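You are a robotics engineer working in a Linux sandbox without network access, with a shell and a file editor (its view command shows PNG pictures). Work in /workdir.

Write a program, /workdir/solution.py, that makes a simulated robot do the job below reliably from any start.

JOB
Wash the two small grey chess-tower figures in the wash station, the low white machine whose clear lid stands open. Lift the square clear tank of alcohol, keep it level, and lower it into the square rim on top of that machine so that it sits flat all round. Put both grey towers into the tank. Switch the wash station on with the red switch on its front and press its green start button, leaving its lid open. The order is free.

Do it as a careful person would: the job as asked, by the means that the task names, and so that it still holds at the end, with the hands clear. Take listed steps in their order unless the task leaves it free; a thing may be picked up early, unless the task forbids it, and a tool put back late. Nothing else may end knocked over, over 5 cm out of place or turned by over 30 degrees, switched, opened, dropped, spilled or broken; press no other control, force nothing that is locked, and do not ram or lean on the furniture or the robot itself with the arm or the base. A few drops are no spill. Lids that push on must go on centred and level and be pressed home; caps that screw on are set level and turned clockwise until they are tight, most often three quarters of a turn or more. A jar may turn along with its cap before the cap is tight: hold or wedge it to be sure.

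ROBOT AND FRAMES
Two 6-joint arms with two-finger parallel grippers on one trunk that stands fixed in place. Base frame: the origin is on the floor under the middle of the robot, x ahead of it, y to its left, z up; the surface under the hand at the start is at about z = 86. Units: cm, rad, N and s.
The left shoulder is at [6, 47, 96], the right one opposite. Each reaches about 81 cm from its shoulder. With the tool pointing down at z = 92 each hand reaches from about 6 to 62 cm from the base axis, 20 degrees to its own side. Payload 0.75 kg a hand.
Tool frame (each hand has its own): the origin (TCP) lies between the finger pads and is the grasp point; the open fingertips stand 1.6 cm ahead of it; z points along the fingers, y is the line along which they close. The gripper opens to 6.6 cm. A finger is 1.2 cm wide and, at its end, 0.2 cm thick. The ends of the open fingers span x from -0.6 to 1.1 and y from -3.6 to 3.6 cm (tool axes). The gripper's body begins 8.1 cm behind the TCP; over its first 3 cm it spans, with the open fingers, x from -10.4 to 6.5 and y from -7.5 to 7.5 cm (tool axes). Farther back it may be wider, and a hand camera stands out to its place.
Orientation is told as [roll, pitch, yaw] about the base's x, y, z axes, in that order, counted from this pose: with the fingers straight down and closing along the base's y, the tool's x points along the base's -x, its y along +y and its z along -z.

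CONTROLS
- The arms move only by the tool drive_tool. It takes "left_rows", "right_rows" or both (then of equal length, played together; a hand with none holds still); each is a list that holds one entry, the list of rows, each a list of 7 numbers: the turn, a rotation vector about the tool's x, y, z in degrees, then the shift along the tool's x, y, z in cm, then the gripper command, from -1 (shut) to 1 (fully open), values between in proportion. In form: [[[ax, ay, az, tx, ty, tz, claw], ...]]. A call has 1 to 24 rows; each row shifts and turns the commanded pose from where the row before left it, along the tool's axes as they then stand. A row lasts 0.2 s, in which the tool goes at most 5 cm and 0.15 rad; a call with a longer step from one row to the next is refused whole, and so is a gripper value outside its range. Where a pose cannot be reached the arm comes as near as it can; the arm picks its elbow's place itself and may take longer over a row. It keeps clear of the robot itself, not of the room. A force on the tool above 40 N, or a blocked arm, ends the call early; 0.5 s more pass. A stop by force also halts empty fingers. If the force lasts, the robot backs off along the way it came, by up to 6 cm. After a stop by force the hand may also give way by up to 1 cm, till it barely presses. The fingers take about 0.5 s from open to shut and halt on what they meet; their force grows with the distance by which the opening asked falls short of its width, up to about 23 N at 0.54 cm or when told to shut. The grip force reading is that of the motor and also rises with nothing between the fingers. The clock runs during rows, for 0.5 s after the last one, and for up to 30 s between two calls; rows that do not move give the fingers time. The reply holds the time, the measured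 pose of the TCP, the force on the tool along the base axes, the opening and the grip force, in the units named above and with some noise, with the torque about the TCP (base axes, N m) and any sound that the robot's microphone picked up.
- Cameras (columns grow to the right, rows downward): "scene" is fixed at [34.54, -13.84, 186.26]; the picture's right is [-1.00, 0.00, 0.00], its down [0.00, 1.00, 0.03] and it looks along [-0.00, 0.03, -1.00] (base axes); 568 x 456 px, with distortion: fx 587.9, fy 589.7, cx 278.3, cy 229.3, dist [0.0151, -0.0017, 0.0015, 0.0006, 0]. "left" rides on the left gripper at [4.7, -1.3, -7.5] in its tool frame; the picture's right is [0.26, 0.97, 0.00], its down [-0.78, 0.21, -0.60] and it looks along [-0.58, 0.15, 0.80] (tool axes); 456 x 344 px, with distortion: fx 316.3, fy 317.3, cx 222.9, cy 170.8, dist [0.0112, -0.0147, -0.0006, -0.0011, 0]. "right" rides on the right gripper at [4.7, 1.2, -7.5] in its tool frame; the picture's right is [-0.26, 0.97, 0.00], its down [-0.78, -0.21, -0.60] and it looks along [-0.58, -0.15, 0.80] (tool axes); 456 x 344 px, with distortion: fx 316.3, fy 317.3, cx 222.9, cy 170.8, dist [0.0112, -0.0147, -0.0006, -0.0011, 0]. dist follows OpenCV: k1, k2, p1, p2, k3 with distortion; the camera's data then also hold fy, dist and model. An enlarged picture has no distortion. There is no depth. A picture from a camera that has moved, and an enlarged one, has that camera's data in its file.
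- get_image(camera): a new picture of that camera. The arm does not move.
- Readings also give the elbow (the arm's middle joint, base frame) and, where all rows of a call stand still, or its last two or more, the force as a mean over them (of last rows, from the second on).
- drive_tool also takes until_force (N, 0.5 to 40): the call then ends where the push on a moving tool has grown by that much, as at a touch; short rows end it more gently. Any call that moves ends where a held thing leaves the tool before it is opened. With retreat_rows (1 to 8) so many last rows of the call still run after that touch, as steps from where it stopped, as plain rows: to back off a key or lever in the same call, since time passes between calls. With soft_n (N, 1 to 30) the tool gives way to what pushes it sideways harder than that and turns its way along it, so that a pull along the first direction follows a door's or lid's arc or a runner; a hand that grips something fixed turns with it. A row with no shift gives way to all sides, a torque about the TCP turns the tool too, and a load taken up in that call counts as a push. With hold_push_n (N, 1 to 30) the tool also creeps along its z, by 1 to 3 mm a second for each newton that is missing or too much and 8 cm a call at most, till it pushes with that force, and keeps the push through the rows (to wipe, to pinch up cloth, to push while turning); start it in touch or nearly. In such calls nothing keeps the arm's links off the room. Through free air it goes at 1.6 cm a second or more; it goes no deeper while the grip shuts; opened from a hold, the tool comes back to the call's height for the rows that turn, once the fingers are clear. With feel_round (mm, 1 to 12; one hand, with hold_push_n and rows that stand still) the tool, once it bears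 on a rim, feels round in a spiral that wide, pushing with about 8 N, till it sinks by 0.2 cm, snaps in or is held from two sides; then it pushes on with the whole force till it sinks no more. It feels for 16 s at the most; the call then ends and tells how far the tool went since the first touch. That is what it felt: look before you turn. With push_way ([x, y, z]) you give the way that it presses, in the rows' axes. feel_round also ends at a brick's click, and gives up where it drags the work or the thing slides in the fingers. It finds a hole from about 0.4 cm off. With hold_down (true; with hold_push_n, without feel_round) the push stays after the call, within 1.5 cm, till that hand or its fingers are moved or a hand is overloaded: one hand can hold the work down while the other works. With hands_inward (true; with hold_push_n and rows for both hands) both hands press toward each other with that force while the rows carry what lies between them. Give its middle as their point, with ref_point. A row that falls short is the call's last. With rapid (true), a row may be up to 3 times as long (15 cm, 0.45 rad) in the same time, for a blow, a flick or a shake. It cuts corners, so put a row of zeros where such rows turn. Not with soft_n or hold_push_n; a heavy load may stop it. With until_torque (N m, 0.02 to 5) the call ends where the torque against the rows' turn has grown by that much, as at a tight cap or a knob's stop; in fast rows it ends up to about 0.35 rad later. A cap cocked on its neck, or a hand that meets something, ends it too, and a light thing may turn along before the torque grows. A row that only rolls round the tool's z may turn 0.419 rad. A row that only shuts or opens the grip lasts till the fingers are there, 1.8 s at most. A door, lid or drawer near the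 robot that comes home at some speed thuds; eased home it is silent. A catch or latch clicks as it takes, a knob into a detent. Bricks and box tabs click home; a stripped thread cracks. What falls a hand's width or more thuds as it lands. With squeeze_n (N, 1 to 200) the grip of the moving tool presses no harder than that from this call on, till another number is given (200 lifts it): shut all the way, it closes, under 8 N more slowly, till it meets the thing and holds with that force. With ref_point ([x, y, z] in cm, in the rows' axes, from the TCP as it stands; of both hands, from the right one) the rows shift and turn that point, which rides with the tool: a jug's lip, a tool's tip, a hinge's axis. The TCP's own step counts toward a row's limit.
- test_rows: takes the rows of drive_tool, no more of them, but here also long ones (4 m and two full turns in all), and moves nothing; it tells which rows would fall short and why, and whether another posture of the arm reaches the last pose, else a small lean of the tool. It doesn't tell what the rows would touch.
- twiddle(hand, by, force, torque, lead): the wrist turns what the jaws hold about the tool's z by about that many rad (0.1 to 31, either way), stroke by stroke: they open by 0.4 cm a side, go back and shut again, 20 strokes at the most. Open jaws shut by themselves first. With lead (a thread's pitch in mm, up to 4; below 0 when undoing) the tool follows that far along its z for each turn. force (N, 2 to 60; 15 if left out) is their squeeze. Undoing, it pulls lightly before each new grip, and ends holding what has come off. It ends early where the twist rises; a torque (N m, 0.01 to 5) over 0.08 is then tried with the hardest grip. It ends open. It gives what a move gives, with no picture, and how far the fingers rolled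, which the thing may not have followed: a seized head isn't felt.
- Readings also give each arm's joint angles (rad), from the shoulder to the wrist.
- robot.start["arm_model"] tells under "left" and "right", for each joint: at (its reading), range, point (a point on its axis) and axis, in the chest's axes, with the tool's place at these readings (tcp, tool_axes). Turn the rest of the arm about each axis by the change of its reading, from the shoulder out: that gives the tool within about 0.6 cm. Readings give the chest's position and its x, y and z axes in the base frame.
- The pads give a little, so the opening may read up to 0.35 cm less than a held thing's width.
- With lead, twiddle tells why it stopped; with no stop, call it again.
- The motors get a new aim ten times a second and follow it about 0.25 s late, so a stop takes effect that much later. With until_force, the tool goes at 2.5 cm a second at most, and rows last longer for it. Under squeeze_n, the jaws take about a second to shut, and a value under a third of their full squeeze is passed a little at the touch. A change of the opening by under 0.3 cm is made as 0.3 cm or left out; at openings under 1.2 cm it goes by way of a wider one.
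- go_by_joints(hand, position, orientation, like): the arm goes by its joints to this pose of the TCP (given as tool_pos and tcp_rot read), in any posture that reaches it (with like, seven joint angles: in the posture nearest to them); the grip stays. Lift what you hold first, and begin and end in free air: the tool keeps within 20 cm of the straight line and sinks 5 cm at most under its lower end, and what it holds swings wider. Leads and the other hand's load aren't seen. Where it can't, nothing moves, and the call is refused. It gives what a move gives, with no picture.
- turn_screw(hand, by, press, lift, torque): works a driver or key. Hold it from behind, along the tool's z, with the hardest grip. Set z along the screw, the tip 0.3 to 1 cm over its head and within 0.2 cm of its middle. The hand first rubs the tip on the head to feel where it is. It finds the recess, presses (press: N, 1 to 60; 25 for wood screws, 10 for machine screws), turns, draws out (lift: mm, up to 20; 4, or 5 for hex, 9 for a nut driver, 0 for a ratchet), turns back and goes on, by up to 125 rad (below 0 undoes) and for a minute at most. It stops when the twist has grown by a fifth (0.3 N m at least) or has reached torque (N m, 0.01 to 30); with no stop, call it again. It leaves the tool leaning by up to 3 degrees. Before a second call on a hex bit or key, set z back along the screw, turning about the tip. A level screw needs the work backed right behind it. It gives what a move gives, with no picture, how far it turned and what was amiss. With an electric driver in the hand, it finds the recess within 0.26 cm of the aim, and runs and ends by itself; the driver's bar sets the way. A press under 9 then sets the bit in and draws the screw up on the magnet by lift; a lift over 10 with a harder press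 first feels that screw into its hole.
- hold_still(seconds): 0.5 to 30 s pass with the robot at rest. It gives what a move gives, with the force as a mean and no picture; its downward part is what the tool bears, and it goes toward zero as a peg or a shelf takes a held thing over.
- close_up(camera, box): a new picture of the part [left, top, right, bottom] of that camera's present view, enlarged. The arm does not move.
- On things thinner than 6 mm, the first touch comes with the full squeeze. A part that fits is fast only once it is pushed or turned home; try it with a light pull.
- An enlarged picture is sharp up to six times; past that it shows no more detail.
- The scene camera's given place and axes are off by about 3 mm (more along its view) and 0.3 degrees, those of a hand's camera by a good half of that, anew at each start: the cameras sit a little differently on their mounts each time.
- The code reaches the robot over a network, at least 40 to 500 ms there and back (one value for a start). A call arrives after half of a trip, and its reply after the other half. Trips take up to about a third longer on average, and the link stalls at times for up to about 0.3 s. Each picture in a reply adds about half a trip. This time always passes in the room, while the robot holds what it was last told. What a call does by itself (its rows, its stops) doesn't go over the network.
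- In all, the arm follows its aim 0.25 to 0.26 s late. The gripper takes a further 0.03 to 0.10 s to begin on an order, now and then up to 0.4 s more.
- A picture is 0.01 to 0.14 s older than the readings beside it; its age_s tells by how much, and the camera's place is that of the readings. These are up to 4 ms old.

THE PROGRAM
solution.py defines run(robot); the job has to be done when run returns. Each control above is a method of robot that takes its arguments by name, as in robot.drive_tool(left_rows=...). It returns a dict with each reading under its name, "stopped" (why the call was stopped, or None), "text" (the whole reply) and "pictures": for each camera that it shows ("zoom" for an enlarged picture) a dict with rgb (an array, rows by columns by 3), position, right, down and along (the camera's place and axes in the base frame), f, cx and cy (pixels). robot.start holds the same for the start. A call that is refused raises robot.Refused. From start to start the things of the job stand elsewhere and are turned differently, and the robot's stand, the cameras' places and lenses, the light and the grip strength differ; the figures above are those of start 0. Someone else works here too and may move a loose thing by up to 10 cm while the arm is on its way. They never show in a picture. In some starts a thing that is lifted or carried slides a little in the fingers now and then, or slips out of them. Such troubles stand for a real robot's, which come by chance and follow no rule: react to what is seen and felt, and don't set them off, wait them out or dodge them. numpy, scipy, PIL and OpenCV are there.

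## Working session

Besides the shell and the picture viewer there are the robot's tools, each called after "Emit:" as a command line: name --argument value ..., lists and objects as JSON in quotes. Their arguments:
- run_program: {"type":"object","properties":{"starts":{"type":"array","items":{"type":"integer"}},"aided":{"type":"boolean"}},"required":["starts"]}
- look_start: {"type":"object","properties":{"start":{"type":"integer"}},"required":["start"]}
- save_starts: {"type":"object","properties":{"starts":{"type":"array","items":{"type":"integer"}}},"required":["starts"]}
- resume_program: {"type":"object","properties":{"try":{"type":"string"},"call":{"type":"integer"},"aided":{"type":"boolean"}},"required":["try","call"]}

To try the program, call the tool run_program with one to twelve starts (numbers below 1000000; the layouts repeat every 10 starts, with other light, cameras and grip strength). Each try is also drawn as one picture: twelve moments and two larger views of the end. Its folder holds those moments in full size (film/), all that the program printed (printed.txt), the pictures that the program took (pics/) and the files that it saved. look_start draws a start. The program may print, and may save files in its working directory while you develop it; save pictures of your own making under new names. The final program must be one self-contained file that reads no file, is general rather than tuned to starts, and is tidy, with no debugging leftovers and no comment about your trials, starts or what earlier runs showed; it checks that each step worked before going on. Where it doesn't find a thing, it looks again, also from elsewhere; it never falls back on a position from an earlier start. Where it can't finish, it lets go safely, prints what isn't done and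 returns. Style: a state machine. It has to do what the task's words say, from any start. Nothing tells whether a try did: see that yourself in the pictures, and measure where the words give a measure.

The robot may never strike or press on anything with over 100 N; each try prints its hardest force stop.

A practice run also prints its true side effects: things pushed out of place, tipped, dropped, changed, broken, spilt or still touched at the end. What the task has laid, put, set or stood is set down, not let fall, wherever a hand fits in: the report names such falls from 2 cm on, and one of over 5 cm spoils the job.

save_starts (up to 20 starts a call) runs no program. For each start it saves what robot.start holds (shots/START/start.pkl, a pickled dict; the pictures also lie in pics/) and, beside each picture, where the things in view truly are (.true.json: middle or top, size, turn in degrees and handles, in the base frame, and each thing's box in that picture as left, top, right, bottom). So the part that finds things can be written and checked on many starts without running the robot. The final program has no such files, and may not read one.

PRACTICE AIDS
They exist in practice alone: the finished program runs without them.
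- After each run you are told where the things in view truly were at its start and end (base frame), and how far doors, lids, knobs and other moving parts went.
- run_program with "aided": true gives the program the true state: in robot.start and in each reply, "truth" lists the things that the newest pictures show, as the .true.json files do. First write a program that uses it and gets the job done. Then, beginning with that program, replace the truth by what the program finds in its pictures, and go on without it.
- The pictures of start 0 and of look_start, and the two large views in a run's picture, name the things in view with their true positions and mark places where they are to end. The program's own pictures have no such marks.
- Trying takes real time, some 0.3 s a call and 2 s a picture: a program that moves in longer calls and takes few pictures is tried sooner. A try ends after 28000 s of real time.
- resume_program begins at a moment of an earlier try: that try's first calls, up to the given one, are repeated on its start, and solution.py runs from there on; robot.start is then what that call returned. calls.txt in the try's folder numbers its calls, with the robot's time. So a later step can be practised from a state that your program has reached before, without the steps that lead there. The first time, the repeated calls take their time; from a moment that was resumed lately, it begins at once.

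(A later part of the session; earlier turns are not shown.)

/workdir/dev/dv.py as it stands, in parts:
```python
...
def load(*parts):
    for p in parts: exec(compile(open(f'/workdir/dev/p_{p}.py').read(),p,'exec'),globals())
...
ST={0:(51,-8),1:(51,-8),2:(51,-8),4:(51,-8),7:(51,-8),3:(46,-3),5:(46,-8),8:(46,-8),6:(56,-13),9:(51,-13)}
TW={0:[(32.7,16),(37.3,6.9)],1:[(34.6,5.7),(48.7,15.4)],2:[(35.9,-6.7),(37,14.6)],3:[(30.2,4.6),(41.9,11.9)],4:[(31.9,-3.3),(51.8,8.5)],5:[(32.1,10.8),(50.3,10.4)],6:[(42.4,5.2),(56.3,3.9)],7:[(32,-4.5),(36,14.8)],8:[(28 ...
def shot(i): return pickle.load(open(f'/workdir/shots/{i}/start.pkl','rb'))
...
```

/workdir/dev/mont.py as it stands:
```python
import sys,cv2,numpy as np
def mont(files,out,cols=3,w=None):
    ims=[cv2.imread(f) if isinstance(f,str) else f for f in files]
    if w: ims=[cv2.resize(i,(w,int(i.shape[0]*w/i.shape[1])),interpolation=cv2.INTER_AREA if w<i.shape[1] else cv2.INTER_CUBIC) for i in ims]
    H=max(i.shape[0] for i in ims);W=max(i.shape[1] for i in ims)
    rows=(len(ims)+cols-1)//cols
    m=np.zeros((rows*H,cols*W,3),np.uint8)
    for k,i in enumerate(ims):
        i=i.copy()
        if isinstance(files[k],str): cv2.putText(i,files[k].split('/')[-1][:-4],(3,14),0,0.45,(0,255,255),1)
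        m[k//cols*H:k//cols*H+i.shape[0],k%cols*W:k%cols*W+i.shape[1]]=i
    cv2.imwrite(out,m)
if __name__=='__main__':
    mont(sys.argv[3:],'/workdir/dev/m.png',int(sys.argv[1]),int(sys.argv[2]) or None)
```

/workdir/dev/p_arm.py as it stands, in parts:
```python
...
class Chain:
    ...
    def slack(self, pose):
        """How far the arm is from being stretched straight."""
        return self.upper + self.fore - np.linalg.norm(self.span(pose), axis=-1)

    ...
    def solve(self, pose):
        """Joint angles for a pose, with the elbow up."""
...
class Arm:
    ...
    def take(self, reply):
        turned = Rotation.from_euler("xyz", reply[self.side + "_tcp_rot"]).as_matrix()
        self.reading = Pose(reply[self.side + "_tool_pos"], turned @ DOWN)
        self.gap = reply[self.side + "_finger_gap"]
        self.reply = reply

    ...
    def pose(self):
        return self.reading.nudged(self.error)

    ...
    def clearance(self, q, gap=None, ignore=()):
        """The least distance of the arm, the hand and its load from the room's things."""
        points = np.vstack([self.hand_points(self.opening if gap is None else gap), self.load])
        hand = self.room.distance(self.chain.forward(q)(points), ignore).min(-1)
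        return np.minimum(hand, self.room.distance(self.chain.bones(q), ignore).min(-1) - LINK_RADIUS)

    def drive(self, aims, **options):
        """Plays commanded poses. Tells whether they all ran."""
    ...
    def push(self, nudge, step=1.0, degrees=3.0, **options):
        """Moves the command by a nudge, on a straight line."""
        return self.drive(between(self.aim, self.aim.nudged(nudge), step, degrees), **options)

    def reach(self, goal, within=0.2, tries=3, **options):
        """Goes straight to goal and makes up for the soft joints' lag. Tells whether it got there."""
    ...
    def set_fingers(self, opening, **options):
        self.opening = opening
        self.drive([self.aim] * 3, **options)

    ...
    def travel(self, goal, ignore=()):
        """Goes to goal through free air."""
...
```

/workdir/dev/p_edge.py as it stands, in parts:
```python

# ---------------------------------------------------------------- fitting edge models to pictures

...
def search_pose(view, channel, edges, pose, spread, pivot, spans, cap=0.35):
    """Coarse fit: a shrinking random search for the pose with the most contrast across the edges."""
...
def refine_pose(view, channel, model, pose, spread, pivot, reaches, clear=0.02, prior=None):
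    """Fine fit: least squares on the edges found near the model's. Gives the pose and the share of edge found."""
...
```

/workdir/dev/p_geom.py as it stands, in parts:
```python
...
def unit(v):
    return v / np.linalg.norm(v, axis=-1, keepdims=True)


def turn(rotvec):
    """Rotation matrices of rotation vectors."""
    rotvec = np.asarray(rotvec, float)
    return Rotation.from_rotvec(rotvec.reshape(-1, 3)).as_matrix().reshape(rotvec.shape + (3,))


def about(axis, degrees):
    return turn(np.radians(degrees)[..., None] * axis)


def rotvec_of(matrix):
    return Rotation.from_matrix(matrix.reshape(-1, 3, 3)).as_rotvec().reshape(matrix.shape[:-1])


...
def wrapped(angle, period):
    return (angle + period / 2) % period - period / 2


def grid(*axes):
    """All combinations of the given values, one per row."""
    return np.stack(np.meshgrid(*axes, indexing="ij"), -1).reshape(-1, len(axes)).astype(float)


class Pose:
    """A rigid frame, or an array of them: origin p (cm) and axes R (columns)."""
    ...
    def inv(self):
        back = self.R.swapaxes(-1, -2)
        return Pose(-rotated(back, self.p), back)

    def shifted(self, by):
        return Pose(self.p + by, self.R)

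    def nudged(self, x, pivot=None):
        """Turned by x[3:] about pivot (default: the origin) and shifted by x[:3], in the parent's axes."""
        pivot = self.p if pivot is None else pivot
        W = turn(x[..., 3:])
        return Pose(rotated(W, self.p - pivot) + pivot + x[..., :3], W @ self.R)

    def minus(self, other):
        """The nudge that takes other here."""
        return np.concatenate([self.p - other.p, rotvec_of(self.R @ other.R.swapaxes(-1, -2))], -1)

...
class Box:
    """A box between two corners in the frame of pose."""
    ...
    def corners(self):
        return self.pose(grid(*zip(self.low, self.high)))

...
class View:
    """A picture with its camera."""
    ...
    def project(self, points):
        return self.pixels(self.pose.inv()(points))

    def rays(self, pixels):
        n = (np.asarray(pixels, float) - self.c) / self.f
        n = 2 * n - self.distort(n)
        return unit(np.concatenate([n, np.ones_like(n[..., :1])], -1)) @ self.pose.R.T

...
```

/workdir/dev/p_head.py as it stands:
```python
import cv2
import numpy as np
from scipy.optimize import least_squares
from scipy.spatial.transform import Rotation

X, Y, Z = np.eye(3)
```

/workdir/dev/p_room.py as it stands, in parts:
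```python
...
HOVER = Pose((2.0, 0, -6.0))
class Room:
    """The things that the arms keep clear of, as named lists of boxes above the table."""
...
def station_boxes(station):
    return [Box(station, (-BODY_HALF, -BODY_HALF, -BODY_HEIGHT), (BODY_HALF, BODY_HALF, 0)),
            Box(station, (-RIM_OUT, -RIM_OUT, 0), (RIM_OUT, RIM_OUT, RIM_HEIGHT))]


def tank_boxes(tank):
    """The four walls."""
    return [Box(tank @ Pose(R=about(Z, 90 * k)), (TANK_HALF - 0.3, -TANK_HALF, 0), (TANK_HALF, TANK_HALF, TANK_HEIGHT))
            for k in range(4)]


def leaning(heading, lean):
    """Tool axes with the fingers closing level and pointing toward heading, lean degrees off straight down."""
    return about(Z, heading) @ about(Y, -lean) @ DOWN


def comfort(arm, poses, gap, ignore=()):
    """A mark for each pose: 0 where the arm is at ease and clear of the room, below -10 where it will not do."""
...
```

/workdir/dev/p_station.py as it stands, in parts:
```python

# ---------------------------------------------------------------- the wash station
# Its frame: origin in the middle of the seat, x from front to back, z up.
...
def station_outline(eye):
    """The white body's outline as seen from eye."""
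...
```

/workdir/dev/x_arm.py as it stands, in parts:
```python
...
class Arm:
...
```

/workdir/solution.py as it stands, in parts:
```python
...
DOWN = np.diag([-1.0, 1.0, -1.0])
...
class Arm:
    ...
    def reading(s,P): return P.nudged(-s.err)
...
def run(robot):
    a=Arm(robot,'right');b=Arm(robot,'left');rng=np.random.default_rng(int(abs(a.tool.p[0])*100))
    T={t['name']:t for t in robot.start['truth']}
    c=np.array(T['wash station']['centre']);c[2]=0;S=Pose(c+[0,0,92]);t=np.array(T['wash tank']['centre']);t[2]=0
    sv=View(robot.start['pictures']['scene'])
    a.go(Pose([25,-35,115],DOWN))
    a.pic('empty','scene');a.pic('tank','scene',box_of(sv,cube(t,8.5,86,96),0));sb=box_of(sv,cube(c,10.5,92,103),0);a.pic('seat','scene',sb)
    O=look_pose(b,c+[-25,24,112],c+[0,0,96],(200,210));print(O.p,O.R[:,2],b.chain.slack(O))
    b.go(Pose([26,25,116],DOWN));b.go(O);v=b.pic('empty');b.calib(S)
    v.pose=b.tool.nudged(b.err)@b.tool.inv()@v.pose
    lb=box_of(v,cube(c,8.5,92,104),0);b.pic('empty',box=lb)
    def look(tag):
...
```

View /workdir/dev/m.png

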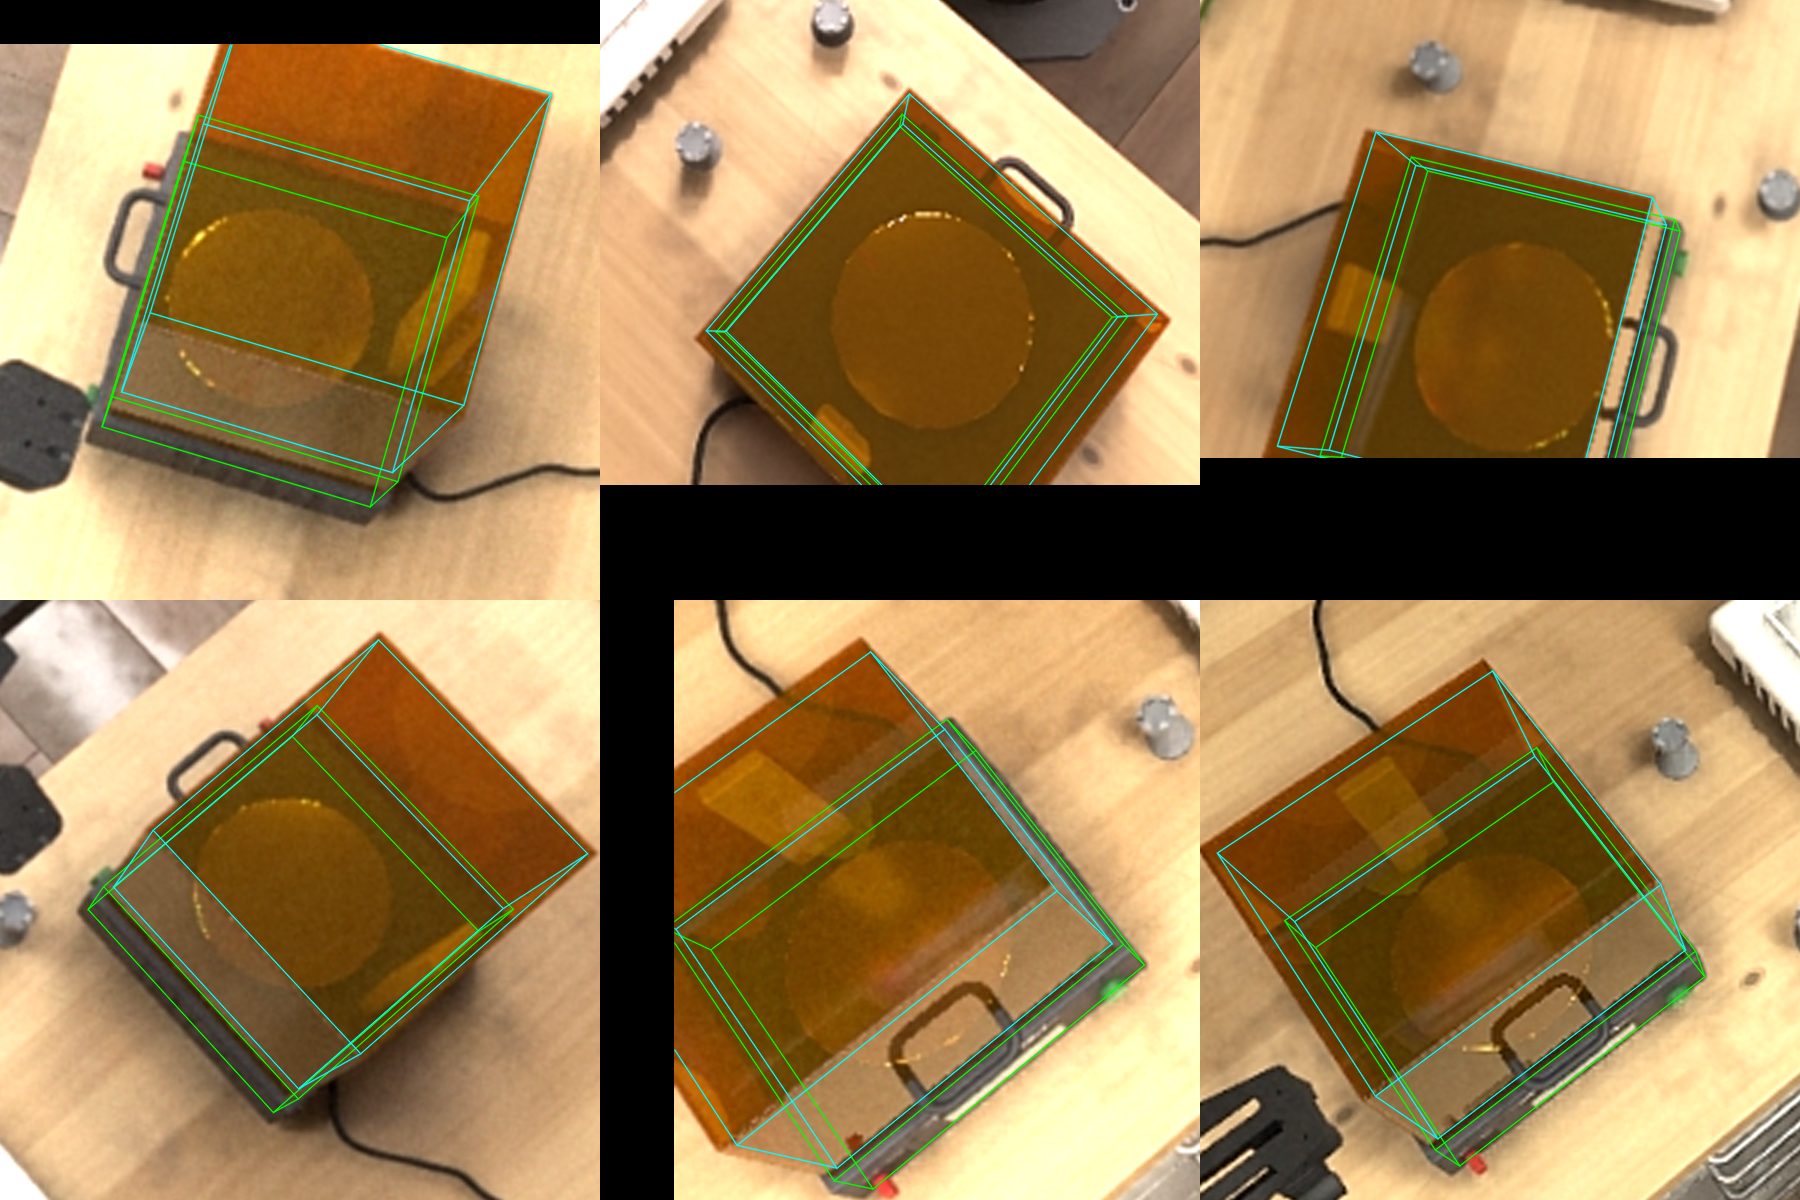

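```bash
cd /workdir/dev; python - <<'E'
s=open('p_room.py').read()
s=s.replace('''def leaning(heading, lean):
    """Tool axes with the fingers closing level and pointing toward heading, lean degrees off straight down."""
    return about(Z, heading) @ about(Y, -lean) @ DOWN
''','''def leaning(heading, lean, bank=0):
    """Tool axes with the fingers pointing lean degrees off straight down toward heading, and banked sideways."""
    return about(Z, heading) @ about(X, bank) @ about(Y, -lean) @ DOWN
''')
open('p_room.py','w').write(s)
E
cat > b1.py <<'E'
from dv import *
load('room');import dv
s=shot(3)
class Rb:start=s
for k in range(10):
    S=Pose([*ST[k],92]);room=dv.Room()
    room.things=dict(station=dv.station_boxes(S),lid=[Box(S,(10.5,-10.5,0),(25,10.5,24))],printer=[Box(S,(-13,-62,-6),(11,-32,24))],uv=[Box(S,(-11.5,27,-6),(9.5,49,0.4)),Box(S,(-10.8,27.7,0),(9.1,48.5,14)),Box(S,(-14,34,4),(-10,42,6))],controls=[Box(S,(-12.4,-9,-4),(-10,9,-2))])
    for t in TW[k]:
      o=f'{k} {t}'
      if t[0]<40:continue
      for banks,gap in (([0],6.6),([0],5.4),([-10,0,10],5.4),([-20,-10,0,10,20],5.4)):
        a=Arm(Rb,'left',room);c=grid(np.arange(-180,180,10),[-20,-10,0,10,20,30,40,50,60],banks);P=Pose([*t,90.5],dv.leaning(*c.T))
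        t0=time.time();m=np.minimum(dv.comfort(a,P,gap),dv.comfort(a,P.shifted([0,0,5]),gap));i=np.argmax(m-c[:,1]*.01-abs(c[:,2])*.05)
        o+=f' | {c[i]} {m[i]:.1f} sl {a.chain.slack(P[i]):.1f} cl {a.clearance(a.chain.solve(P[i]),gap):.1f}'
      print(o)
E
python b1.py
```

```text
1 (48.7, 15.4) | [60. 40.  0.] -7.4 sl 3.7 cl 0.6 | [50. 40.  0.] -5.7 sl 5.8 cl 0.6 | [ 60.  50. -10.] -4.4 sl 5.3 cl 0.9 | [ 70.  50. -20.] -3.0 sl 4.6 cl 1.3
3 (41.9, 11.9) | [90.  0.  0.] -0.0 sl 8.4 cl 2.4 | [90.  0.  0.] -0.0 sl 8.4 cl 2.4 | [90.  0.  0.] -0.0 sl 8.4 cl 2.4 | [90.  0.  0.] -0.0 sl 8.4 cl 2.4
4 (51.8, 8.5) | [-20.  30.   0.] -1.4 sl 8.7 cl 1.4 | [-10.  30.   0.] -0.7 sl 7.8 cl 1.7 | [-10.  30.   0.] -0.7 sl 7.8 cl 1.7 | [-10.  30.   0.] -0.7 sl 7.8 cl 1.7
5 (50.3, 10.4) | [10. 30.  0.] -0.4 sl 7.7 cl 1.8 | [10. 30.  0.] -0.2 sl 7.7 cl 2.2 | [10. 30.  0.] -0.2 sl 7.7 cl 2.2 | [10. 30.  0.] -0.2 sl 7.7 cl 2.2
6 (42.4, 5.2) | [150. -20.   0.] -0.1 sl 9.8 cl 2.1 | [150. -20.   0.] -0.1 sl 9.8 cl 2.1 | [150. -20.   0.] -0.1 sl 9.8 cl 2.1 | [150. -20.   0.] -0.1 sl 9.8 cl 2.1
6 (56.3, 3.9) | [-10.  50.   0.] -3.1 sl 6.5 cl 1.0 | [-10.  50.   0.] -1.4 sl 6.5 cl 1.5 | [-10.  50.   0.] -1.4 sl 6.5 cl 1.5 | [-10.  50.   0.] -1.4 sl 6.5 cl 1.5
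8 (56.3, 11.5) | [ 0. 30.  0.] -6.0 sl 5.6 cl 0.7 | [ 0. 30.  0.] -6.0 sl 5.6 cl 0.7 | [ 20.  60. -10.] -2.3 sl 8.4 cl 1.2 | [ 20.  60. -10.] -2.3 sl 8.4 cl 1.2
9 (44.7, 10.4) | [50. 40.  0.] -9.5 sl 4.2 cl 0.2 | [40. 40.  0.] -6.7 sl 6.4 cl 0.4 | [ 50.  50. -10.] -5.5 sl 6.0 cl 0.6 | [ 60.  50. -20.] -3.7 sl 5.3 cl 1.0
9 (51.5, 2.5) | [-30.  30.   0.] -5.6 sl 5.3 cl 0.6 | [-20.  50.   0.] -2.5 sl 10.0 cl 1.1 | [-20.  50.   0.] -2.5 sl 10.0 cl 1.1 | [-50.  30.  20.] -1.2 sl 6.2 cl 1.5
```

```bash
cd /workdir/dev; sed -i 's/^HOVER = .*/HOVER = Pose((1.0, 0, -5.5))/' p_room.py
cat > x_log.py <<'E'


import pickle
np.set_printoptions(precision=2, suppress=True, linewidth=200)
LOG = []
class Spy:
    def __init__(s, robot):
        s.robot = robot; s.start = robot.start; s.Refused = robot.Refused; s.tag = ''; s.last = robot.start; s.truth = {t['name']: t for t in robot.start.get('truth', [])}; s.known = {}; s.n = 0
    def __getattr__(s, name):
        def call(**kw):
            r = getattr(s.robot, name)(**kw); s.n += 1
            if 'left_tool_pos' in r: s.last = {k: v for k, v in r.items() if k not in ('pictures', 'truth')}
            LOG.append(dict(tag=s.tag, call=name, kw=kw, r=r, last=s.last, n=s.n))
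            ex = [l for l in r['text'].split('\n') if l and not l.startswith(('t:', 'left_', 'right_', 'chest', 'right joints', 'left joints', 'stops so far'))]
            if name == 'drive_tool' and (ex or r['stopped']): print('   !', s.n, s.tag, r['t'], r['stopped'], ex)
            if r.get('pictures'):
                for t in r.get('truth', []):
                    s.truth[t['name']] = t
                    now = (t.get('centre'), t.get('tilt'), t.get('yaw') if 'tank' in t['name'] else 0, t.get('now'))
                    if s.known.setdefault(t['name'], now) != now: print('   *', s.n, s.tag, t['name'], now); s.known[t['name']] = now
            return r
        return call
    def dump(s): pickle.dump(dict(LOG=LOG, start=s.start), open('log.pkl', 'wb'))
def state(a, tag=''):
    r = a.reply; e = a.reading.minus(a.aim)
    print(tag, a.side, 't', r['t'], 'at', a.pose.p, 'lag', e[:3], np.degrees(e[3:]), 'F', r[a.side + '_contact_force'], 'gap', a.gap, r[a.side + '_grip_force'], 'slack %.1f' % a.chain.slack(a.reading))
E
cat > e6.py <<'E'
def openmask(v,side):
    for poly in ([(0,165),(122,114),(145,145),(100,344),(0,344)],[(318,64),(456,70),(456,344),(450,344),(318,106)]):
        P=np.array(poly)
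        if side=='left':P=np.stack([446-P[:,0],P[:,1]],1);P[P[:,0]==446,0]=456
        cv2.fillPoly(v.free,[np.int32(P)],0)
def box_of(v,P,m=10):
    u=v.project(P);return [int(x) for x in [*np.maximum(u.min(0)-m,0),*np.minimum(u.max(0)+m,v.size)]]
def look_pose(arm,eye,target,pixel):
    v=View(arm.robot.start['pictures'][arm.side]);T0=Pose(arm.robot.start[arm.side+'_tool_pos'],Rotation.from_euler('xyz',arm.robot.start[arm.side+'_tcp_rot']).as_matrix()@DOWN)
    d=T0.R.T@v.rays(np.array(pixel,float));e=T0.inv()(v.pose.p);w=unit(np.array(target)-eye)
    R=Rotation.align_vectors([w,unit(np.cross(Z,w))],[d,Y],weights=[np.inf,1])[0].as_matrix()
    return Pose(eye-R@e,R)
def run(robot):
    robot=Spy(robot)
    try: work(robot)
    finally: robot.dump()
def work(robot):
    T=robot.truth;S=Pose([*T['wash station']['centre'][:2],92]);room=Room()
    room.things=dict(station=station_boxes(S),lid=[Box(S,(10.5,-10.5,0),(25,10.5,24))],printer=[Box(S,(-11,-62,-6),(11,-32,24)),Box(S,(-14.5,-46,7),(-10,-39,9))],uv=[Box(S,(-11.5,27,-6),(9.5,49,0.4)),Box(S,(-10.8,27.7,0),(9.1,48.5,14)),Box(S,(-14,34,4),(-10,42,6))],controls=[Box(S,(-12.4,-9,-4),(-10,9,-2))])
    L,R=Arm(robot,'left',room),Arm(robot,'right',room);sv=View(robot.start['pictures']['scene'])
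    names=['sticky tower figure','washed tower figure']
    def tag(t):robot.tag=t
    def pic(cam,box=None):
        r=robot.get_image(camera=cam) if box is None else robot.close_up(camera=cam,box=box)
        return View(list(r['pictures'].values())[0])
    def tank():
        k=T['wash tank'];return Pose(np.array(k['centre'])-[0,0,5],about(Z,wrapped(k['yaw'],90)))
    def foot(n): return np.array([*T[n]['centre'][:2],86.])
    def scene():
        pic('scene');room.things['tank']=tank_boxes(tank())
        for n in names:
            if n in T:room.things[n]=[Box(Pose(foot(n)),(-1.5,-1.5,0),(1.5,1.5,5.3))]
    def park(a):
        s=1 if a.side=='left' else -1;a.travel(Pose([20,s*36,112],leaning(-s*35,10)))
    def calib(a):
        v=pic(a.side);openmask(v,a.side);sp=np.r_[[.6]*3,np.radians([3]*3)]
        P=search_pose(v,v.rgb[...,2],station_outline(S.inv()(v.pose.p)),S,sp,a.reading.p,[20,12,7,4,2.5])
        f=refine_pose(v,v.rgb[...,1:].mean(2),station_edges,P,sp*2,a.reading.p,[6,4,3,2,2],prior=S)
        e=(S@f.pose.inv()@a.reading).minus(a.reading);print('calib',a.side,'%.2f'%f.share,f.visible.sum(),e[:3],np.degrees(e[3:]))
        if f.share>.7 and f.visible.sum()>150:a.error=e
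    tag('park');park(R);park(L);scene();pic('scene',box_of(sv,Box(S,(-22,-12,-6),(14,28,0)).corners(),0));pic('scene',box_of(sv,Box(tank(),(-9,-9,0),(9,9,10)).corners(),0))
    for a,s in((L,1),(R,-1)):
        tag('calib');a.travel(look_pose(a,S([-20,12*s,18]),S.p,(225,190)));calib(a);park(a)
    def choose(a,n,leans,banks):
        c=grid(np.arange(-180,180,10),leans,banks);P=Pose(foot(n)+4.5*Z,leaning(*c.T))
        m=np.minimum(comfort(a,P,5.4,[n]),comfort(a,P@HOVER,6.6,[n]))-abs(c[:,1]-5)*.02-abs(c[:,2])*.06;i=np.argmax(m);print('choose',a.side,n,c[i],m[i]);return c[i],m[i]
    def pick(a,n,c):
        tag('hover');G=Pose(foot(n)+4.5*Z,leaning(*c));a.opening=6.6;a.travel(G@HOVER);a.reach(G@HOVER);calib(a);scene()
        if np.linalg.norm(G.p-foot(n)-4.5*Z)>1.5:print('MOVED');return False
        G=Pose(foot(n)+4.5*Z,G.R);a.reach(G@HOVER);pic(a.side);a.opening=5.4;tag('around');a.reach(G);state(a,'around');pic(a.side);room.things.pop(n)
        tag('shut');a.set_fingers(0);state(a,'shut');pic(a.side);a.held=a.pose.p[2]-86;a.load=a.pose.inv()(Box(Pose(foot(n)),(-1.3,-1.3,0),(1.3,1.3,5.3)).corners())
        tag('lift');a.push(np.r_[0,0,4.,0,0,0]);state(a,'lift');pic(a.side);a.opening=0;return True
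    def carry(a,P):
        a.travel(P);state(a,'carried');pic(a.side)
    def put(a,P,up,wide):
        a.reach(P.shifted(up*Z));a.reach(P.shifted(.2*Z),step=.7);state(a,'put');pic(a.side);a.set_fingers(wide);a.load=np.zeros((0,3));pic(a.side)
    for k,n in enumerate(sorted(names,key=lambda n:foot(n)[1])):
        for attempt in range(4):
            scene();c,m=choose(R,n,[0,10,18],[0])
            if m<-1.5:
                c,m=choose(L,n,[-10,0,10,20,30,40,50],[-20,-10,0,10,20])
                if not pick(L,n,c):park(L);continue
                o=grid(np.arange(-100,1,20),[c[1]-8,c[1],c[1]+8],np.arange(-14,9,2));P=Pose(np.c_[o[:,2]*0+S.p[0]-16,o[:,2],o[:,2]*0+86+L.held],leaning(o[:,0],o[:,1],c[2]/2))
                m=comfort(L,P,5.4,['table'])+comfort(R,Pose(P.p,leaning(60,5)),6.6)-abs(o[:,1]-c[1])*.1;i=np.argmax(m);print('relay',o[i],m[i])
                L.opening=2.6;tag('relay');L.opening=0;carry(L,P[i].shifted(4*Z));put(L,P[i],3,5.4);L.reach(P[i]@HOVER,1);pic('left');park(L);continue
            if not pick(R,n,c):park(R);continue
            scene();K=tank();P=Pose(K([2.2-4.4*k,-.3,.3+R.held]),K.R@leaning(0,min(c[1],8)));tag('dunk');carry(R,P.shifted(11.5*Z));scene();put(R,P,10.5,3.6);R.push(np.r_[0,0,9.,0,0,0]);R.set_fingers(6.6);pic('right');park(R);break
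    for n in names:room.things.pop(n,0)
    tag('tank');scene();pic('scene',box_of(sv,Box(tank(),(-9,-9,0),(9,9,10)).corners(),0))
    for n in names:room.things.pop(n,0)
    O=look_pose(L,S([-25,24,20]),S([0,0,4]),(200,210));L.opening=6.6;L.travel(O);tag('empty');v=pic('left');calib(L);v.pose=L.pose@L.reading.inv()@v.pose;lb=box_of(v,Box(S,(-8.5,-8.5,0),(8.5,8.5,12)).corners(),0);pic('left',lb)
    g=Pose([0,6.35,6.5],leaning(0,25));K=tank();G=K@g
    tag('tankhover');R.travel(G@Pose([1,0,-9]));R.reach(G@Pose([1,0,-9]));calib(R);scene();K=tank();G=K@g;R.reach(G@Pose([0,0,-7]));pic('right');R.opening=2.8;R.reach(G);state(R,'around');pic('right')
    tag('tankshut');R.set_fingers(0);state(R,'shut');pic('right');pic('scene');hold=R.pose.inv()@tank().nudged(np.r_[0,0,0,np.radians(6.5),0,0],R.pose.p)
    tag('tanklift');R.push(np.r_[0,0,4.5,np.radians(-10.5),0,0],.3,1);state(R,'lift');pic('right');pic('scene')
    R.push(np.r_[0,0,6.5,0,0,0],.7);state(R,'lift');pic('right')
    tag('tankcarry');d=S.p-K.p;W=about(Z,90);A=R.aim;mid=(R.pose@hold).p
    R.drive([A.nudged(np.r_[d[0]*s,d[1]*s,0,0,0,np.pi/2*s],mid) for s in np.linspace(0,1,33)[1:]]);state(R,'over')
    def look():pic('left',lb);pic('right');pic('scene',box_of(sv,Box(S,(-12,-12,0),(12,12,10)).corners(),0))
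    look()
    def retruth():
        k=T['wash tank'];K=R.pose@hold;K=Pose(K.p,about(Z,wrapped(k['yaw']-K.yaw,90))@K.R);K=Pose(np.array(k['centre'])-5*K.R[:,2],K.R);print('  est tilt',K.tilt,np.degrees(rotvec_of(K.R@W.T)));return R.pose.inv()@K
    hold=retruth();tag('level');R.reach(S.shifted(2.2*Z)@Pose(R=W)@hold.inv(),step=.5,degrees=1);state(R,'level');look();hold=retruth()
    tag('ready');R.reach(S.nudged(np.r_[-.3,-.3,2.1,np.radians([-2.5,2.5,0])])@Pose(R=W)@hold.inv(),step=.5,degrees=1);state(R,'ready');look()
    tag('dip');R.push(np.r_[0,0,-1.,0,0,0],.2);look();R.push(np.r_[0,0,-1.,0,0,0],.2);state(R,'dip');look()
    tag('push');R.push(np.r_[.6,.6,0,0,0,0],.15);state(R,'push');look()
    E=S@Pose(R=W)@g;E=Pose([*R.aim.p[:2],E.p[2]-R.error[2]],turn(-R.error[3:])@E.R);tag('down');R.push(E.minus(R.aim),.25,1);state(R,'down');look()
    R.set_fingers(2.8);R.push(np.r_[R.pose.R@[0,0,-8],0,0,0]);room.things['tank']=tank_boxes(S);R.opening=6.6;park(R);tag('clear');look();park(L)
    fb=box_of(sv,Box(S,(-14,-11,-6),(-9,11,0)).corners(),4)
    tag('switch');P=Pose(S([-12.6,10.2,-2.1]),leaning(0,40));R.travel(P@Pose([1,0,-6]));R.reach(P@Pose([1,0,-6]));calib(R);R.reach(P@Pose([0,0,-4]));pic('right');R.set_fingers(0);R.reach(P);state(R,'switch');pic('right')
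    for i in range(5):
        R.push(np.r_[0,-.8,0,0,0,0],.3);state(R,'slide');pic('right')
    R.reach(P);R.reach(P@Pose([0,0,-6]),1);R.set_fingers(6.6);pic('right');pic('scene',fb)
    tag('button');P=Pose(S([-13.8,-7.9,-1.8]),leaning(0,40));R.reach(P@Pose([1,0,-6]));calib(R);R.reach(P@Pose([0,0,-3]));pic('right');R.set_fingers(0);R.reach(P);state(R,'button');pic('right')
    for i in range(5):
        R.push(np.r_[.7,0,0,0,0,0],.3);state(R,'press');pic('right')
    R.reach(P);R.reach(P@Pose([3,0,-8]),1);R.set_fingers(6.6);tag('end');pic('right');pic('scene',fb);park(R);look();look()
E
cat p_head.py p_geom.py p_edge.py p_station.py p_arm.py p_room.py x_log.py e6.py > ../solution.py
```

```text
(no output)
```

Emit:
run_program --starts '[4]' --aided true

```text
start 4: the program ran to its end; ended at 285 s after 220 calls; force stops 2, the hardest at 40 N; side effects: spilled 283 ml or g; wash station was pushed out of place; something was spilt; picture: runs/008_start4/film.png
truly, at the start (base frame, cm): wash tank middle [47.0, -29.0, 91.0], turned 180.0 degrees; wash station tank seat top [51.0, -8.0, 92.0], turned -90.0 degrees; sticky tower figure middle [31.9, -3.3, 88.6], turned -113.0 degrees; washed tower figure middle [51.8, 8.5, 88.6], turned 52.0 degrees; wash station power switch middle [39.4, 0.4, 89.1], slid to 0.0 (shut 0.0, open 1.4); wash station start button middle [39.8, -15.9, 89.1], slid to -0.0 (shut 0.0, open 0.3); uv chamber start button middle [39.1, 21.6, 89.1], slid to -0.0 (shut 0.0, open 0.3); uv chamber lid middle [49.9, 30.0, 101.7], turned to -0.0 degrees (shut 0.0, open 92.0); wash station middle [51.0, -8.0, 89.6], turned -90.0 degrees; resin printer power switch middle [39.1, -42.1, 89.1], slid to 0.0 (shut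 0.0, open 1.4); resin printer lid middle [50.9, -50.5, 108.3], turned to -0.0 degrees (shut 0.0, open 92.0); uv chamber middle [50.0, 30.0, 96.0], turned -90.0 degrees; wash station lid middle [68.8, -8.0, 102.9], turned to 92.0 degrees (shut 0.0, open 92.0); uv chamber power switch middle [38.7, 38.9, 89.1], slid to 0.0 (shut 0.0, open 1.4)
truly, at the end (base frame, cm): wash tank middle [53.0, -10.1, 91.0], turned -89.0 degrees; wash station tank seat top [52.4, 8.3, 92.0], turned -91.0 degrees; sticky tower figure middle [52.0, -7.8, 91.2], turned -71.0 degrees; washed tower figure middle [48.5, -8.4, 91.2], turned 112.0 degrees; wash station power switch middle [41.0, 17.0, 89.1], slid to 0.0 (shut 0.0, open 1.4); wash station start button middle [41.1, 0.7, 89.1], slid to -0.0 (shut 0.0, open 0.3); uv chamber power switch middle [38.7, 39.0, 89.1], slid to 0.0 (shut 0.0, open 1.4); resin printer power switch middle [39.1, -42.1, 89.1], slid to 0.0 (shut 0.0, open 1.4); uv chamber lid middle [49.8, 30.0, 101.7], turned to -0.0 degrees (shut 0.0, open 92.0); uv chamber start button middle [39.1, 21.6, 89.1], slid to -0.0 (shut 0.0, open 0.3); resin printer lid middle [50.9, -50.5, 108.3], turned to -0.0 degrees (shut 0.0, open 92.0); uv chamber middle [50.0, 30.0, 96.0], turned -90.0 degrees; resin printer middle [51.0, -55.0, 101.0], turned -90.0 degrees
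truly, parts that move: wash station power switch slides from 0 (shut) to 14 (open) mm: 0 at the start, 0 to 0 on the way, 0 at the end; wash station start button slides from 0 (shut) to 3 (open) mm: -0 at the start, -0 to -0 on the way, -0 at the end; uv chamber start button slides from 0 (shut) to 3 (open) mm: -0 at the start, -0 to -0 on the way, -0 at the end; uv chamber lid turns from 0 (shut) to 92 (open) degrees: -0 at the start, -0 to -0 on the way, -0 at the end; resin printer power switch slides from 0 (shut) to 14 (open) mm: 0 at the start, 0 to 0 on the way, 0 at the end; resin printer lid turns from 0 (shut) to 92 (open) degrees: -0 at the start, -0 to -0 on the way, -0 at the end; wash station lid turns from 0 (shut) to 92 (open) degrees: 92 at the start, 92 to 92 on the way, 92 at the end; uv chamber power switch slides from 0 (shut) to 14 (open) mm: 0 at the start, 0 to 0 on the way, 0 at the end
ure ([51.8, -4.6, 91.7], 31, 0, None)
   * 149 down washed tower figure ([48.4, -4.6, 91.8], 31, 0, None)
   * 149 down wash station power switch ([41.0, 17.0, 89.1], None, 0, 0.0)
   * 149 down wash station start button ([41.1, 0.7, 89.1], None, 0, -0.0)
   * 149 down wash station ([52.4, 8.3, 89.6], 0, 0, None)
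   * 149 down uv chamber lid ([49.8, 30.0, 101.7], None, 0, -0.0)
   * 149 down wash station lid ([70.2, 8.0, 102.9], None, 0, 92.0)
   * 149 down wash station cord ([80.9, -7.2, 88.3], None, 0, None)
   * 151 down uv chamber power switch ([38.7, 39.0, 89.1], None, 0, 0.0)
   * 155 clear wash tank ([53.0, -10.1, 91.0], 0, -89.0, None)
   * 155 clear sticky tower figure ([52.0, -7.8, 91.2], 0, 0, None)
   * 155 clear washed tower figure ([48.5, -8.4, 91.2], 0, 0, None)
calib right 0.22 183 [-0.75 -0.82 -0.31] [-10.49   0.38  -6.2 ]
switch right t 230.6 at [38.4   2.14 90.07] lag [ 0.13 -0.02  0.45] [-0.15 -0.84  0.05] F [-5.3, -9.7, 3.1] gap 0.0 21.8 slack 6.5
slide right t 232.3 at [38.33  1.36 88.66] lag [ 0.06 -0.   -0.96] [-1.31 -0.34  0.32] F [5.0, 16.2, 0.2] gap 0.0 22.1 slack 7.1
slide right t 234.0 at [38.25  0.59 87.92] lag [-0.02  0.03 -1.7 ] [-2.03 -0.07  0.5 ] F [7.0, 22.6, -4.1] gap 0.0 22.1 slack 7.8
slide right t 235.7 at [38.24 -0.34 87.93] lag [-0.03 -0.1  -1.69] [-2.07 -0.07  0.35] F [7.6, 21.8, -4.2] gap 0.0 21.9 slack 8.6
slide right t 237.4 at [38.27 -1.17 87.99] lag [ 0.   -0.13 -1.63] [-2.07 -0.07  0.35] F [7.9, 20.6, -4.8] gap 0.0 22.0 slack 9.4
slide right t 239.2 at [38.23 -1.94 88.01] lag [-0.04 -0.1  -1.61] [-1.98 -0.01  0.31] F [6.8, 20.6, -5.0] gap 0.0 21.7 slack 10.1
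calib right 0.26 119 [-0.2 -1.1  0.2] [-2.8  -6.23 -2.15]
button right t 262.6 at [ 37.25 -15.91  90.2 ] lag [ 0.07 -0.32  0.34] [-0.48 -0.74  0.14] F [-7.1, -10.2, 2.3] gap 0.0 21.7 slack 22.8
press right t 264.3 at [ 37.88 -15.84  90.22] lag [ 0.   -0.25  0.36] [-0.3  -0.85  0.06] F [-6.9, -9.7, 2.1] gap 0.0 22.0 slack 22.5
press right t 266.0 at [ 38.66 -15.85  90.27] lag [ 0.08 -0.26  0.41] [-0.34 -0.97  0.14] F [-6.8, -10.6, 1.3] gap 0.0 22.2 slack 22.1
press right t 267.7 at [ 39.35 -15.82  90.3 ] lag [ 0.07 -0.23  0.44] [-0.43 -0.97  0.18] F [-8.2, -10.0, 2.0] gap 0.0 21.9 slack 21.7
press right t 269.4 at [ 40.06 -15.85  90.35] lag [ 0.08 -0.26  0.49] [-0.43 -0.97  0.06] F [-8.2, -9.6, 2.7] gap 0.0 22.3 slack 21.3
press right t 271.1 at [ 40.65 -15.82  90.34] lag [-0.03 -0.23  0.48] [-0.43 -0.97  0.18] F [-9.2, -10.6, 2.1] gap 0.0 21.8 slack 21.0
```

```bash
cd /workdir/runs/008_start4; head -85 printed.txt | cut -c1-250
```

```text
calib left 0.85 232 [ 0.34 -0.51  0.09] [ 1.45 -3.6  -1.88]
calib right 0.72 248 [ 0.35 -0.14  0.12] [ 0.58 -0.83  0.59]
choose right sticky tower figure [60. 10.  0.] -0.10074861533766613
calib right 0.85 20 [ 0.41 -0.13  0.34] [-0.25 -2.43 -0.81]
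around right t 31.5 at [31.92 -3.16 90.58] lag [ 0.18 -0.25  0.35] [-0.33 -0.3   0.05] F [-7.3, -14.6, 0.2] gap 5.4 0.2 slack 10.8
shut right t 33.4 at [31.92 -2.95 90.62] lag [ 0.18 -0.04  0.39] [ 0.18 -0.21 -0.01] F [-6.5, -12.6, -0.6] gap 2.46 28.5 slack 10.7
   * 21 shut sticky tower figure ([31.3, -2.9, 88.7], 0, 0, None)
lift right t 35.3 at [31.81 -3.13 92.47] lag [ 0.07 -0.22 -1.76] [-1.89  1.   -0.01] F [-0.5, -0.1, -8.1] gap 2.46 28.0 slack 9.6
   * 23 lift sticky tower figure ([31.1, -3.1, 90.6], 2, 0, None)
carried right t 41.6 at [ 49.21 -29.01 102.88] lag [0.02 0.29 0.46] [ 0.69 -0.34  0.72] F [-6.2, -2.2, -0.9] gap 2.46 28.0 slack 9.1
   * 26 dunk sticky tower figure ([48.5, -28.8, 100.9], 2, 0, None)
   * 27 dunk sticky tower figure ([48.5, -28.8, 100.8], 2, 0, None)
put right t 50.0 at [ 49.56 -29.21  91.31] lag [1.64 0.58 4.6 ] [ 3.01 -5.96 -0.23] F [-8.9, -6.0, 29.3] gap 2.01 28.0 slack 13.8
   * 32 dunk sticky tower figure ([48.8, -28.9, 91.2], 0, 0, None)
   ! 33 dunk 52.4 stopped in row 3 (right hand): the force on the tool passed its limit at 40 N (the readings are from after the stop); the commanded pose is now the measured one ['stopped in row 3 (right hand): the force on the tool passed its limit
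   * 34 dunk sticky tower figure ([48.9, -28.5, 91.2], 0, 0, None)
   * 37 dunk sticky tower figure ([49.2, -27.3, 91.2], 0, 0, None)
choose right washed tower figure [50. 18.  0.] -148.9409489918815
choose left washed tower figure [-10.  30.   0.] -1.1488291523528147
calib left 1.00 1 [0.06 0.   0.17] [-0.65 -1.01  0.23]
around left t 75.9 at [51.82  8.53 90.42] lag [-0.41 -0.04 -0.16] [-0.09  0.76  0.14] F [-15.6, 13.6, 0.1] gap 5.4 0.2 slack 7.8
shut left t 77.8 at [51.96  8.41 90.48] lag [-0.27 -0.16 -0.1 ] [-0.24  0.78 -0.05] F [-17.7, 15.6, -1.4] gap 2.46 28.3 slack 7.6
   * 51 shut washed tower figure ([51.8, 8.1, 88.7], 0, 0, None)
lift left t 79.7 at [51.87  8.55 92.09] lag [-0.36 -0.02 -2.49] [ 1.28  2.09 -0.02] F [-4.5, 3.1, -8.4] gap 2.46 28.0 slack 6.7
   * 53 lift washed tower figure ([51.8, 8.3, 90.3], 2, 0, None)
relay [ 0. 30. -2.] -8.217485198220274
carried left t 84.8 at [34.89 -1.91 94.58] lag [-0.11  0.09  0.1 ] [-0.21  0.17 -0.14] F [-9.2, 24.4, -5.2] gap 2.46 28.1 slack 6.0
   * 55 relay washed tower figure ([34.8, -2.3, 92.8], 1, 0, None)
put left t 88.9 at [34.98 -1.92 90.79] lag [-0.03 -0.18  0.6 ] [-0.4   0.1  -0.17] F [1.6, -6.3, 5.8] gap 2.46 27.8 slack 6.8
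   * 59 relay washed tower figure ([34.8, -2.3, 89.0], 0, 0, None)
   * 61 relay washed tower figure ([35.1, -2.5, 88.6], 0, 0, None)
choose right washed tower figure [10. 10.  0.] -0.14230792414093435
calib right 0.68 196 [-0.39  0.   -0.32] [ 0.35 -3.9   0.45]
around right t 109.7 at [35.01 -2.39 90.44] lag [-0.06  0.16  0.5 ] [ 0.35 -0.58  0.05] F [0.4, 2.2, 2.9] gap 5.37 0.1 slack 7.5
shut right t 111.6 at [35.09 -2.45 90.38] lag [0.02 0.1  0.44] [ 0.24 -0.6   0.03] F [-1.6, 0.7, 5.4] gap 2.4 28.2 slack 7.5
   * 76 shut washed tower figure ([35.0, -2.0, 88.7], 2, 0, None)
lift right t 114.0 at [34.96 -2.79 92.31] lag [-0.11 -0.24 -1.63] [-1.82  0.39 -0.06] F [-0.4, -1.1, -7.0] gap 2.4 28.1 slack 6.6
   * 78 lift washed tower figure ([34.9, -2.4, 90.4], 5, 0, None)
carried right t 120.5 at [ 44.6  -29.28 102.72] lag [-0.19  0.02  0.54] [ 0.29 -0.91 -0.07] F [-1.8, 0.9, 4.1] gap 2.4 27.7 slack 12.9
   * 81 dunk washed tower figure ([44.7, -29.1, 100.7], 4, 0, None)
put right t 129.3 at [ 45.26 -29.11  91.27] lag [1.7  0.67 3.56] [ 2.72 -5.98 -0.07] F [2.5, 0.6, 27.2] gap 1.95 27.9 slack 17.6
   * 87 dunk washed tower figure ([45.5, -28.8, 91.2], 0, 0, None)
   ! 88 dunk 130.6 stopped in row 1 (right hand): the force on the tool passed its limit at 40 N (the readings are from after the stop); the commanded pose is now the measured one ['stopped in row 1 (right hand): the force on the tool passed its limi
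   * 89 dunk washed tower figure ([45.5, -28.8, 91.3], 1, 0, None)
   * 92 dunk washed tower figure ([44.8, -27.0, 91.2], 0, 0, None)
calib left 0.72 260 [ 0.32 -0.45  0.22] [ 1.77 -3.86 -2.31]
calib right 0.76 17 [0.01 0.04 0.02] [ 0.28 -0.96  1.32]
around right t 157.6 at [ 47.06 -22.74  92.36] lag [ 0.22 -0.07  0.72] [ 0.57 -0.98 -0.44] F [-3.1, -4.6, 1.8] gap 2.79 0.1 slack 17.2
shut right t 159.5 at [ 47.09 -22.83  92.33] lag [ 0.25 -0.16  0.69] [ 0.47 -0.98 -0.6 ] F [0.2, -2.1, 5.2] gap 0.27 27.4 slack 17.2
   * 112 tankshut wash tank ([47.0, -28.8, 91.0], 0, 180.0, None)
   * 112 tankshut sticky tower figure ([49.3, -27.1, 91.2], 0, 0, None)
   * 112 tankshut washed tower figure ([44.8, -26.9, 91.2], 0, 0, None)
lift right t 164.0 at [ 46.53 -22.43  95.72] lag [-0.31  0.24 -0.42] [ 0.24  0.43 -0.12] F [-5.2, -4.7, -0.4] gap 0.51 27.8 slack 14.0
   * 115 tanklift wash tank ([46.5, -28.6, 91.0], 0, -178.0, None)
   * 115 tanklift sticky tower figure ([48.6, -27.6, 91.2], 0, 0, None)
   * 115 tanklift washed tower figure ([44.2, -27.2, 91.2], 0, 0, None)
lift right t 167.5 at [ 46.56 -22.38  99.77] lag [-0.28  0.29 -2.87] [-1.21  2.74 -1.03] F [0.4, -0.1, -21.9] gap 0.54 27.9 slack 11.3
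   * 118 tanklift wash tank ([46.4, -28.6, 95.1], 2, -178.0, None)
   * 118 tanklift sticky tower figure ([48.5, -27.6, 95.3], 2, 0, None)
   * 118 tanklift washed tower figure ([44.1, -27.2, 95.4], 2, 0, None)
over right t 175.8 at [ 44.52  -9.17 102.39] lag [ 0.57 -1.57 -0.25] [-1.84  0.01 -2.41] F [-19.9, -25.3, -6.3] gap 0.51 27.8 slack 8.5
   * 121 tankcarry wash tank ([50.6, -12.0, 98.7], 37, -100.0, None)
   * 121 tankcarry wash station tank seat (None, None, -100.0, None)
   * 121 tankcarry sticky tower figure ([49.0, -7.9, 96.0], 37, 0, None)
   * 121 tankcarry washed tower figure ([46.5, -9.6, 97.3], 37, 0, None)
   * 121 tankcarry wash station power switch ([40.3, 12.3, 89.1], None, 0, 0.0)
   * 121 tankcarry wash station start button ([37.8, -3.8, 89.1], None, 0, -0.0)
   * 121 tankcarry wash station ([50.2, 1.9, 89.6], 0, 0, None)
   * 121 tankcarry wash station lid ([67.7, -1.3, 102.9], None, 0, 92.0)
   * 121 tankcarry wash station cord ([79.0, -11.2, 88.1], None, 0, None)
   * 122 tankcarry wash tank ([50.6, -11.9, 98.7], 37, -101.0, None)
   * 122 tankcarry washed tower figure ([46.5, -9.5, 97.3], 37, 0, None)
   * 122 tankcarry wash station ([50.2, 2.0, 89.6], 0, 0, None)
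   * 123 tankcarry wash station tank seat (None, None, -101.0, None)
   * 123 tankcarry sticky tower figure ([49.0, -7.8, 96.1], 37, 0, None)
   * 123 tankcarry washed tower figure ([46.4, -9.4, 97.3], 37, 0, None)
   * 123 tankcarry wash station power switch ([40.3, 12.4, 89.1], None, 0, 0.0)
   * 123 tankcarry wash station start button ([37.8, -3.7, 89.1], None, 0, -0.0)
   * 123 tankcarry wash station lid ([67.7, -1.2, 102.9], None, 0, 92.0)
  est tilt 6.625493752296714 [ -3.56  -5.6  -10.83]
level right t 182.7 at [ 44.95  -6.53 102.56] lag [ 0.23 -0.03 -2.46] [-2.09  2.23 -0.77] F [18.4, 15.1, -0.8] gap 0.51 27.7 slack 5.1
   * 127 level wash tank ([51.0, -8.5, 98.3], 35, -92.0, None)
   * 127 level wash station tank seat (None, None, -97.0, None)
   * 127 level sticky tower figure ([49.3, -4.6, 95.9], 35, 0, None)
   * 127 level washed tower figure ([46.6, -6.2, 97.0], 35, 0, None)
```

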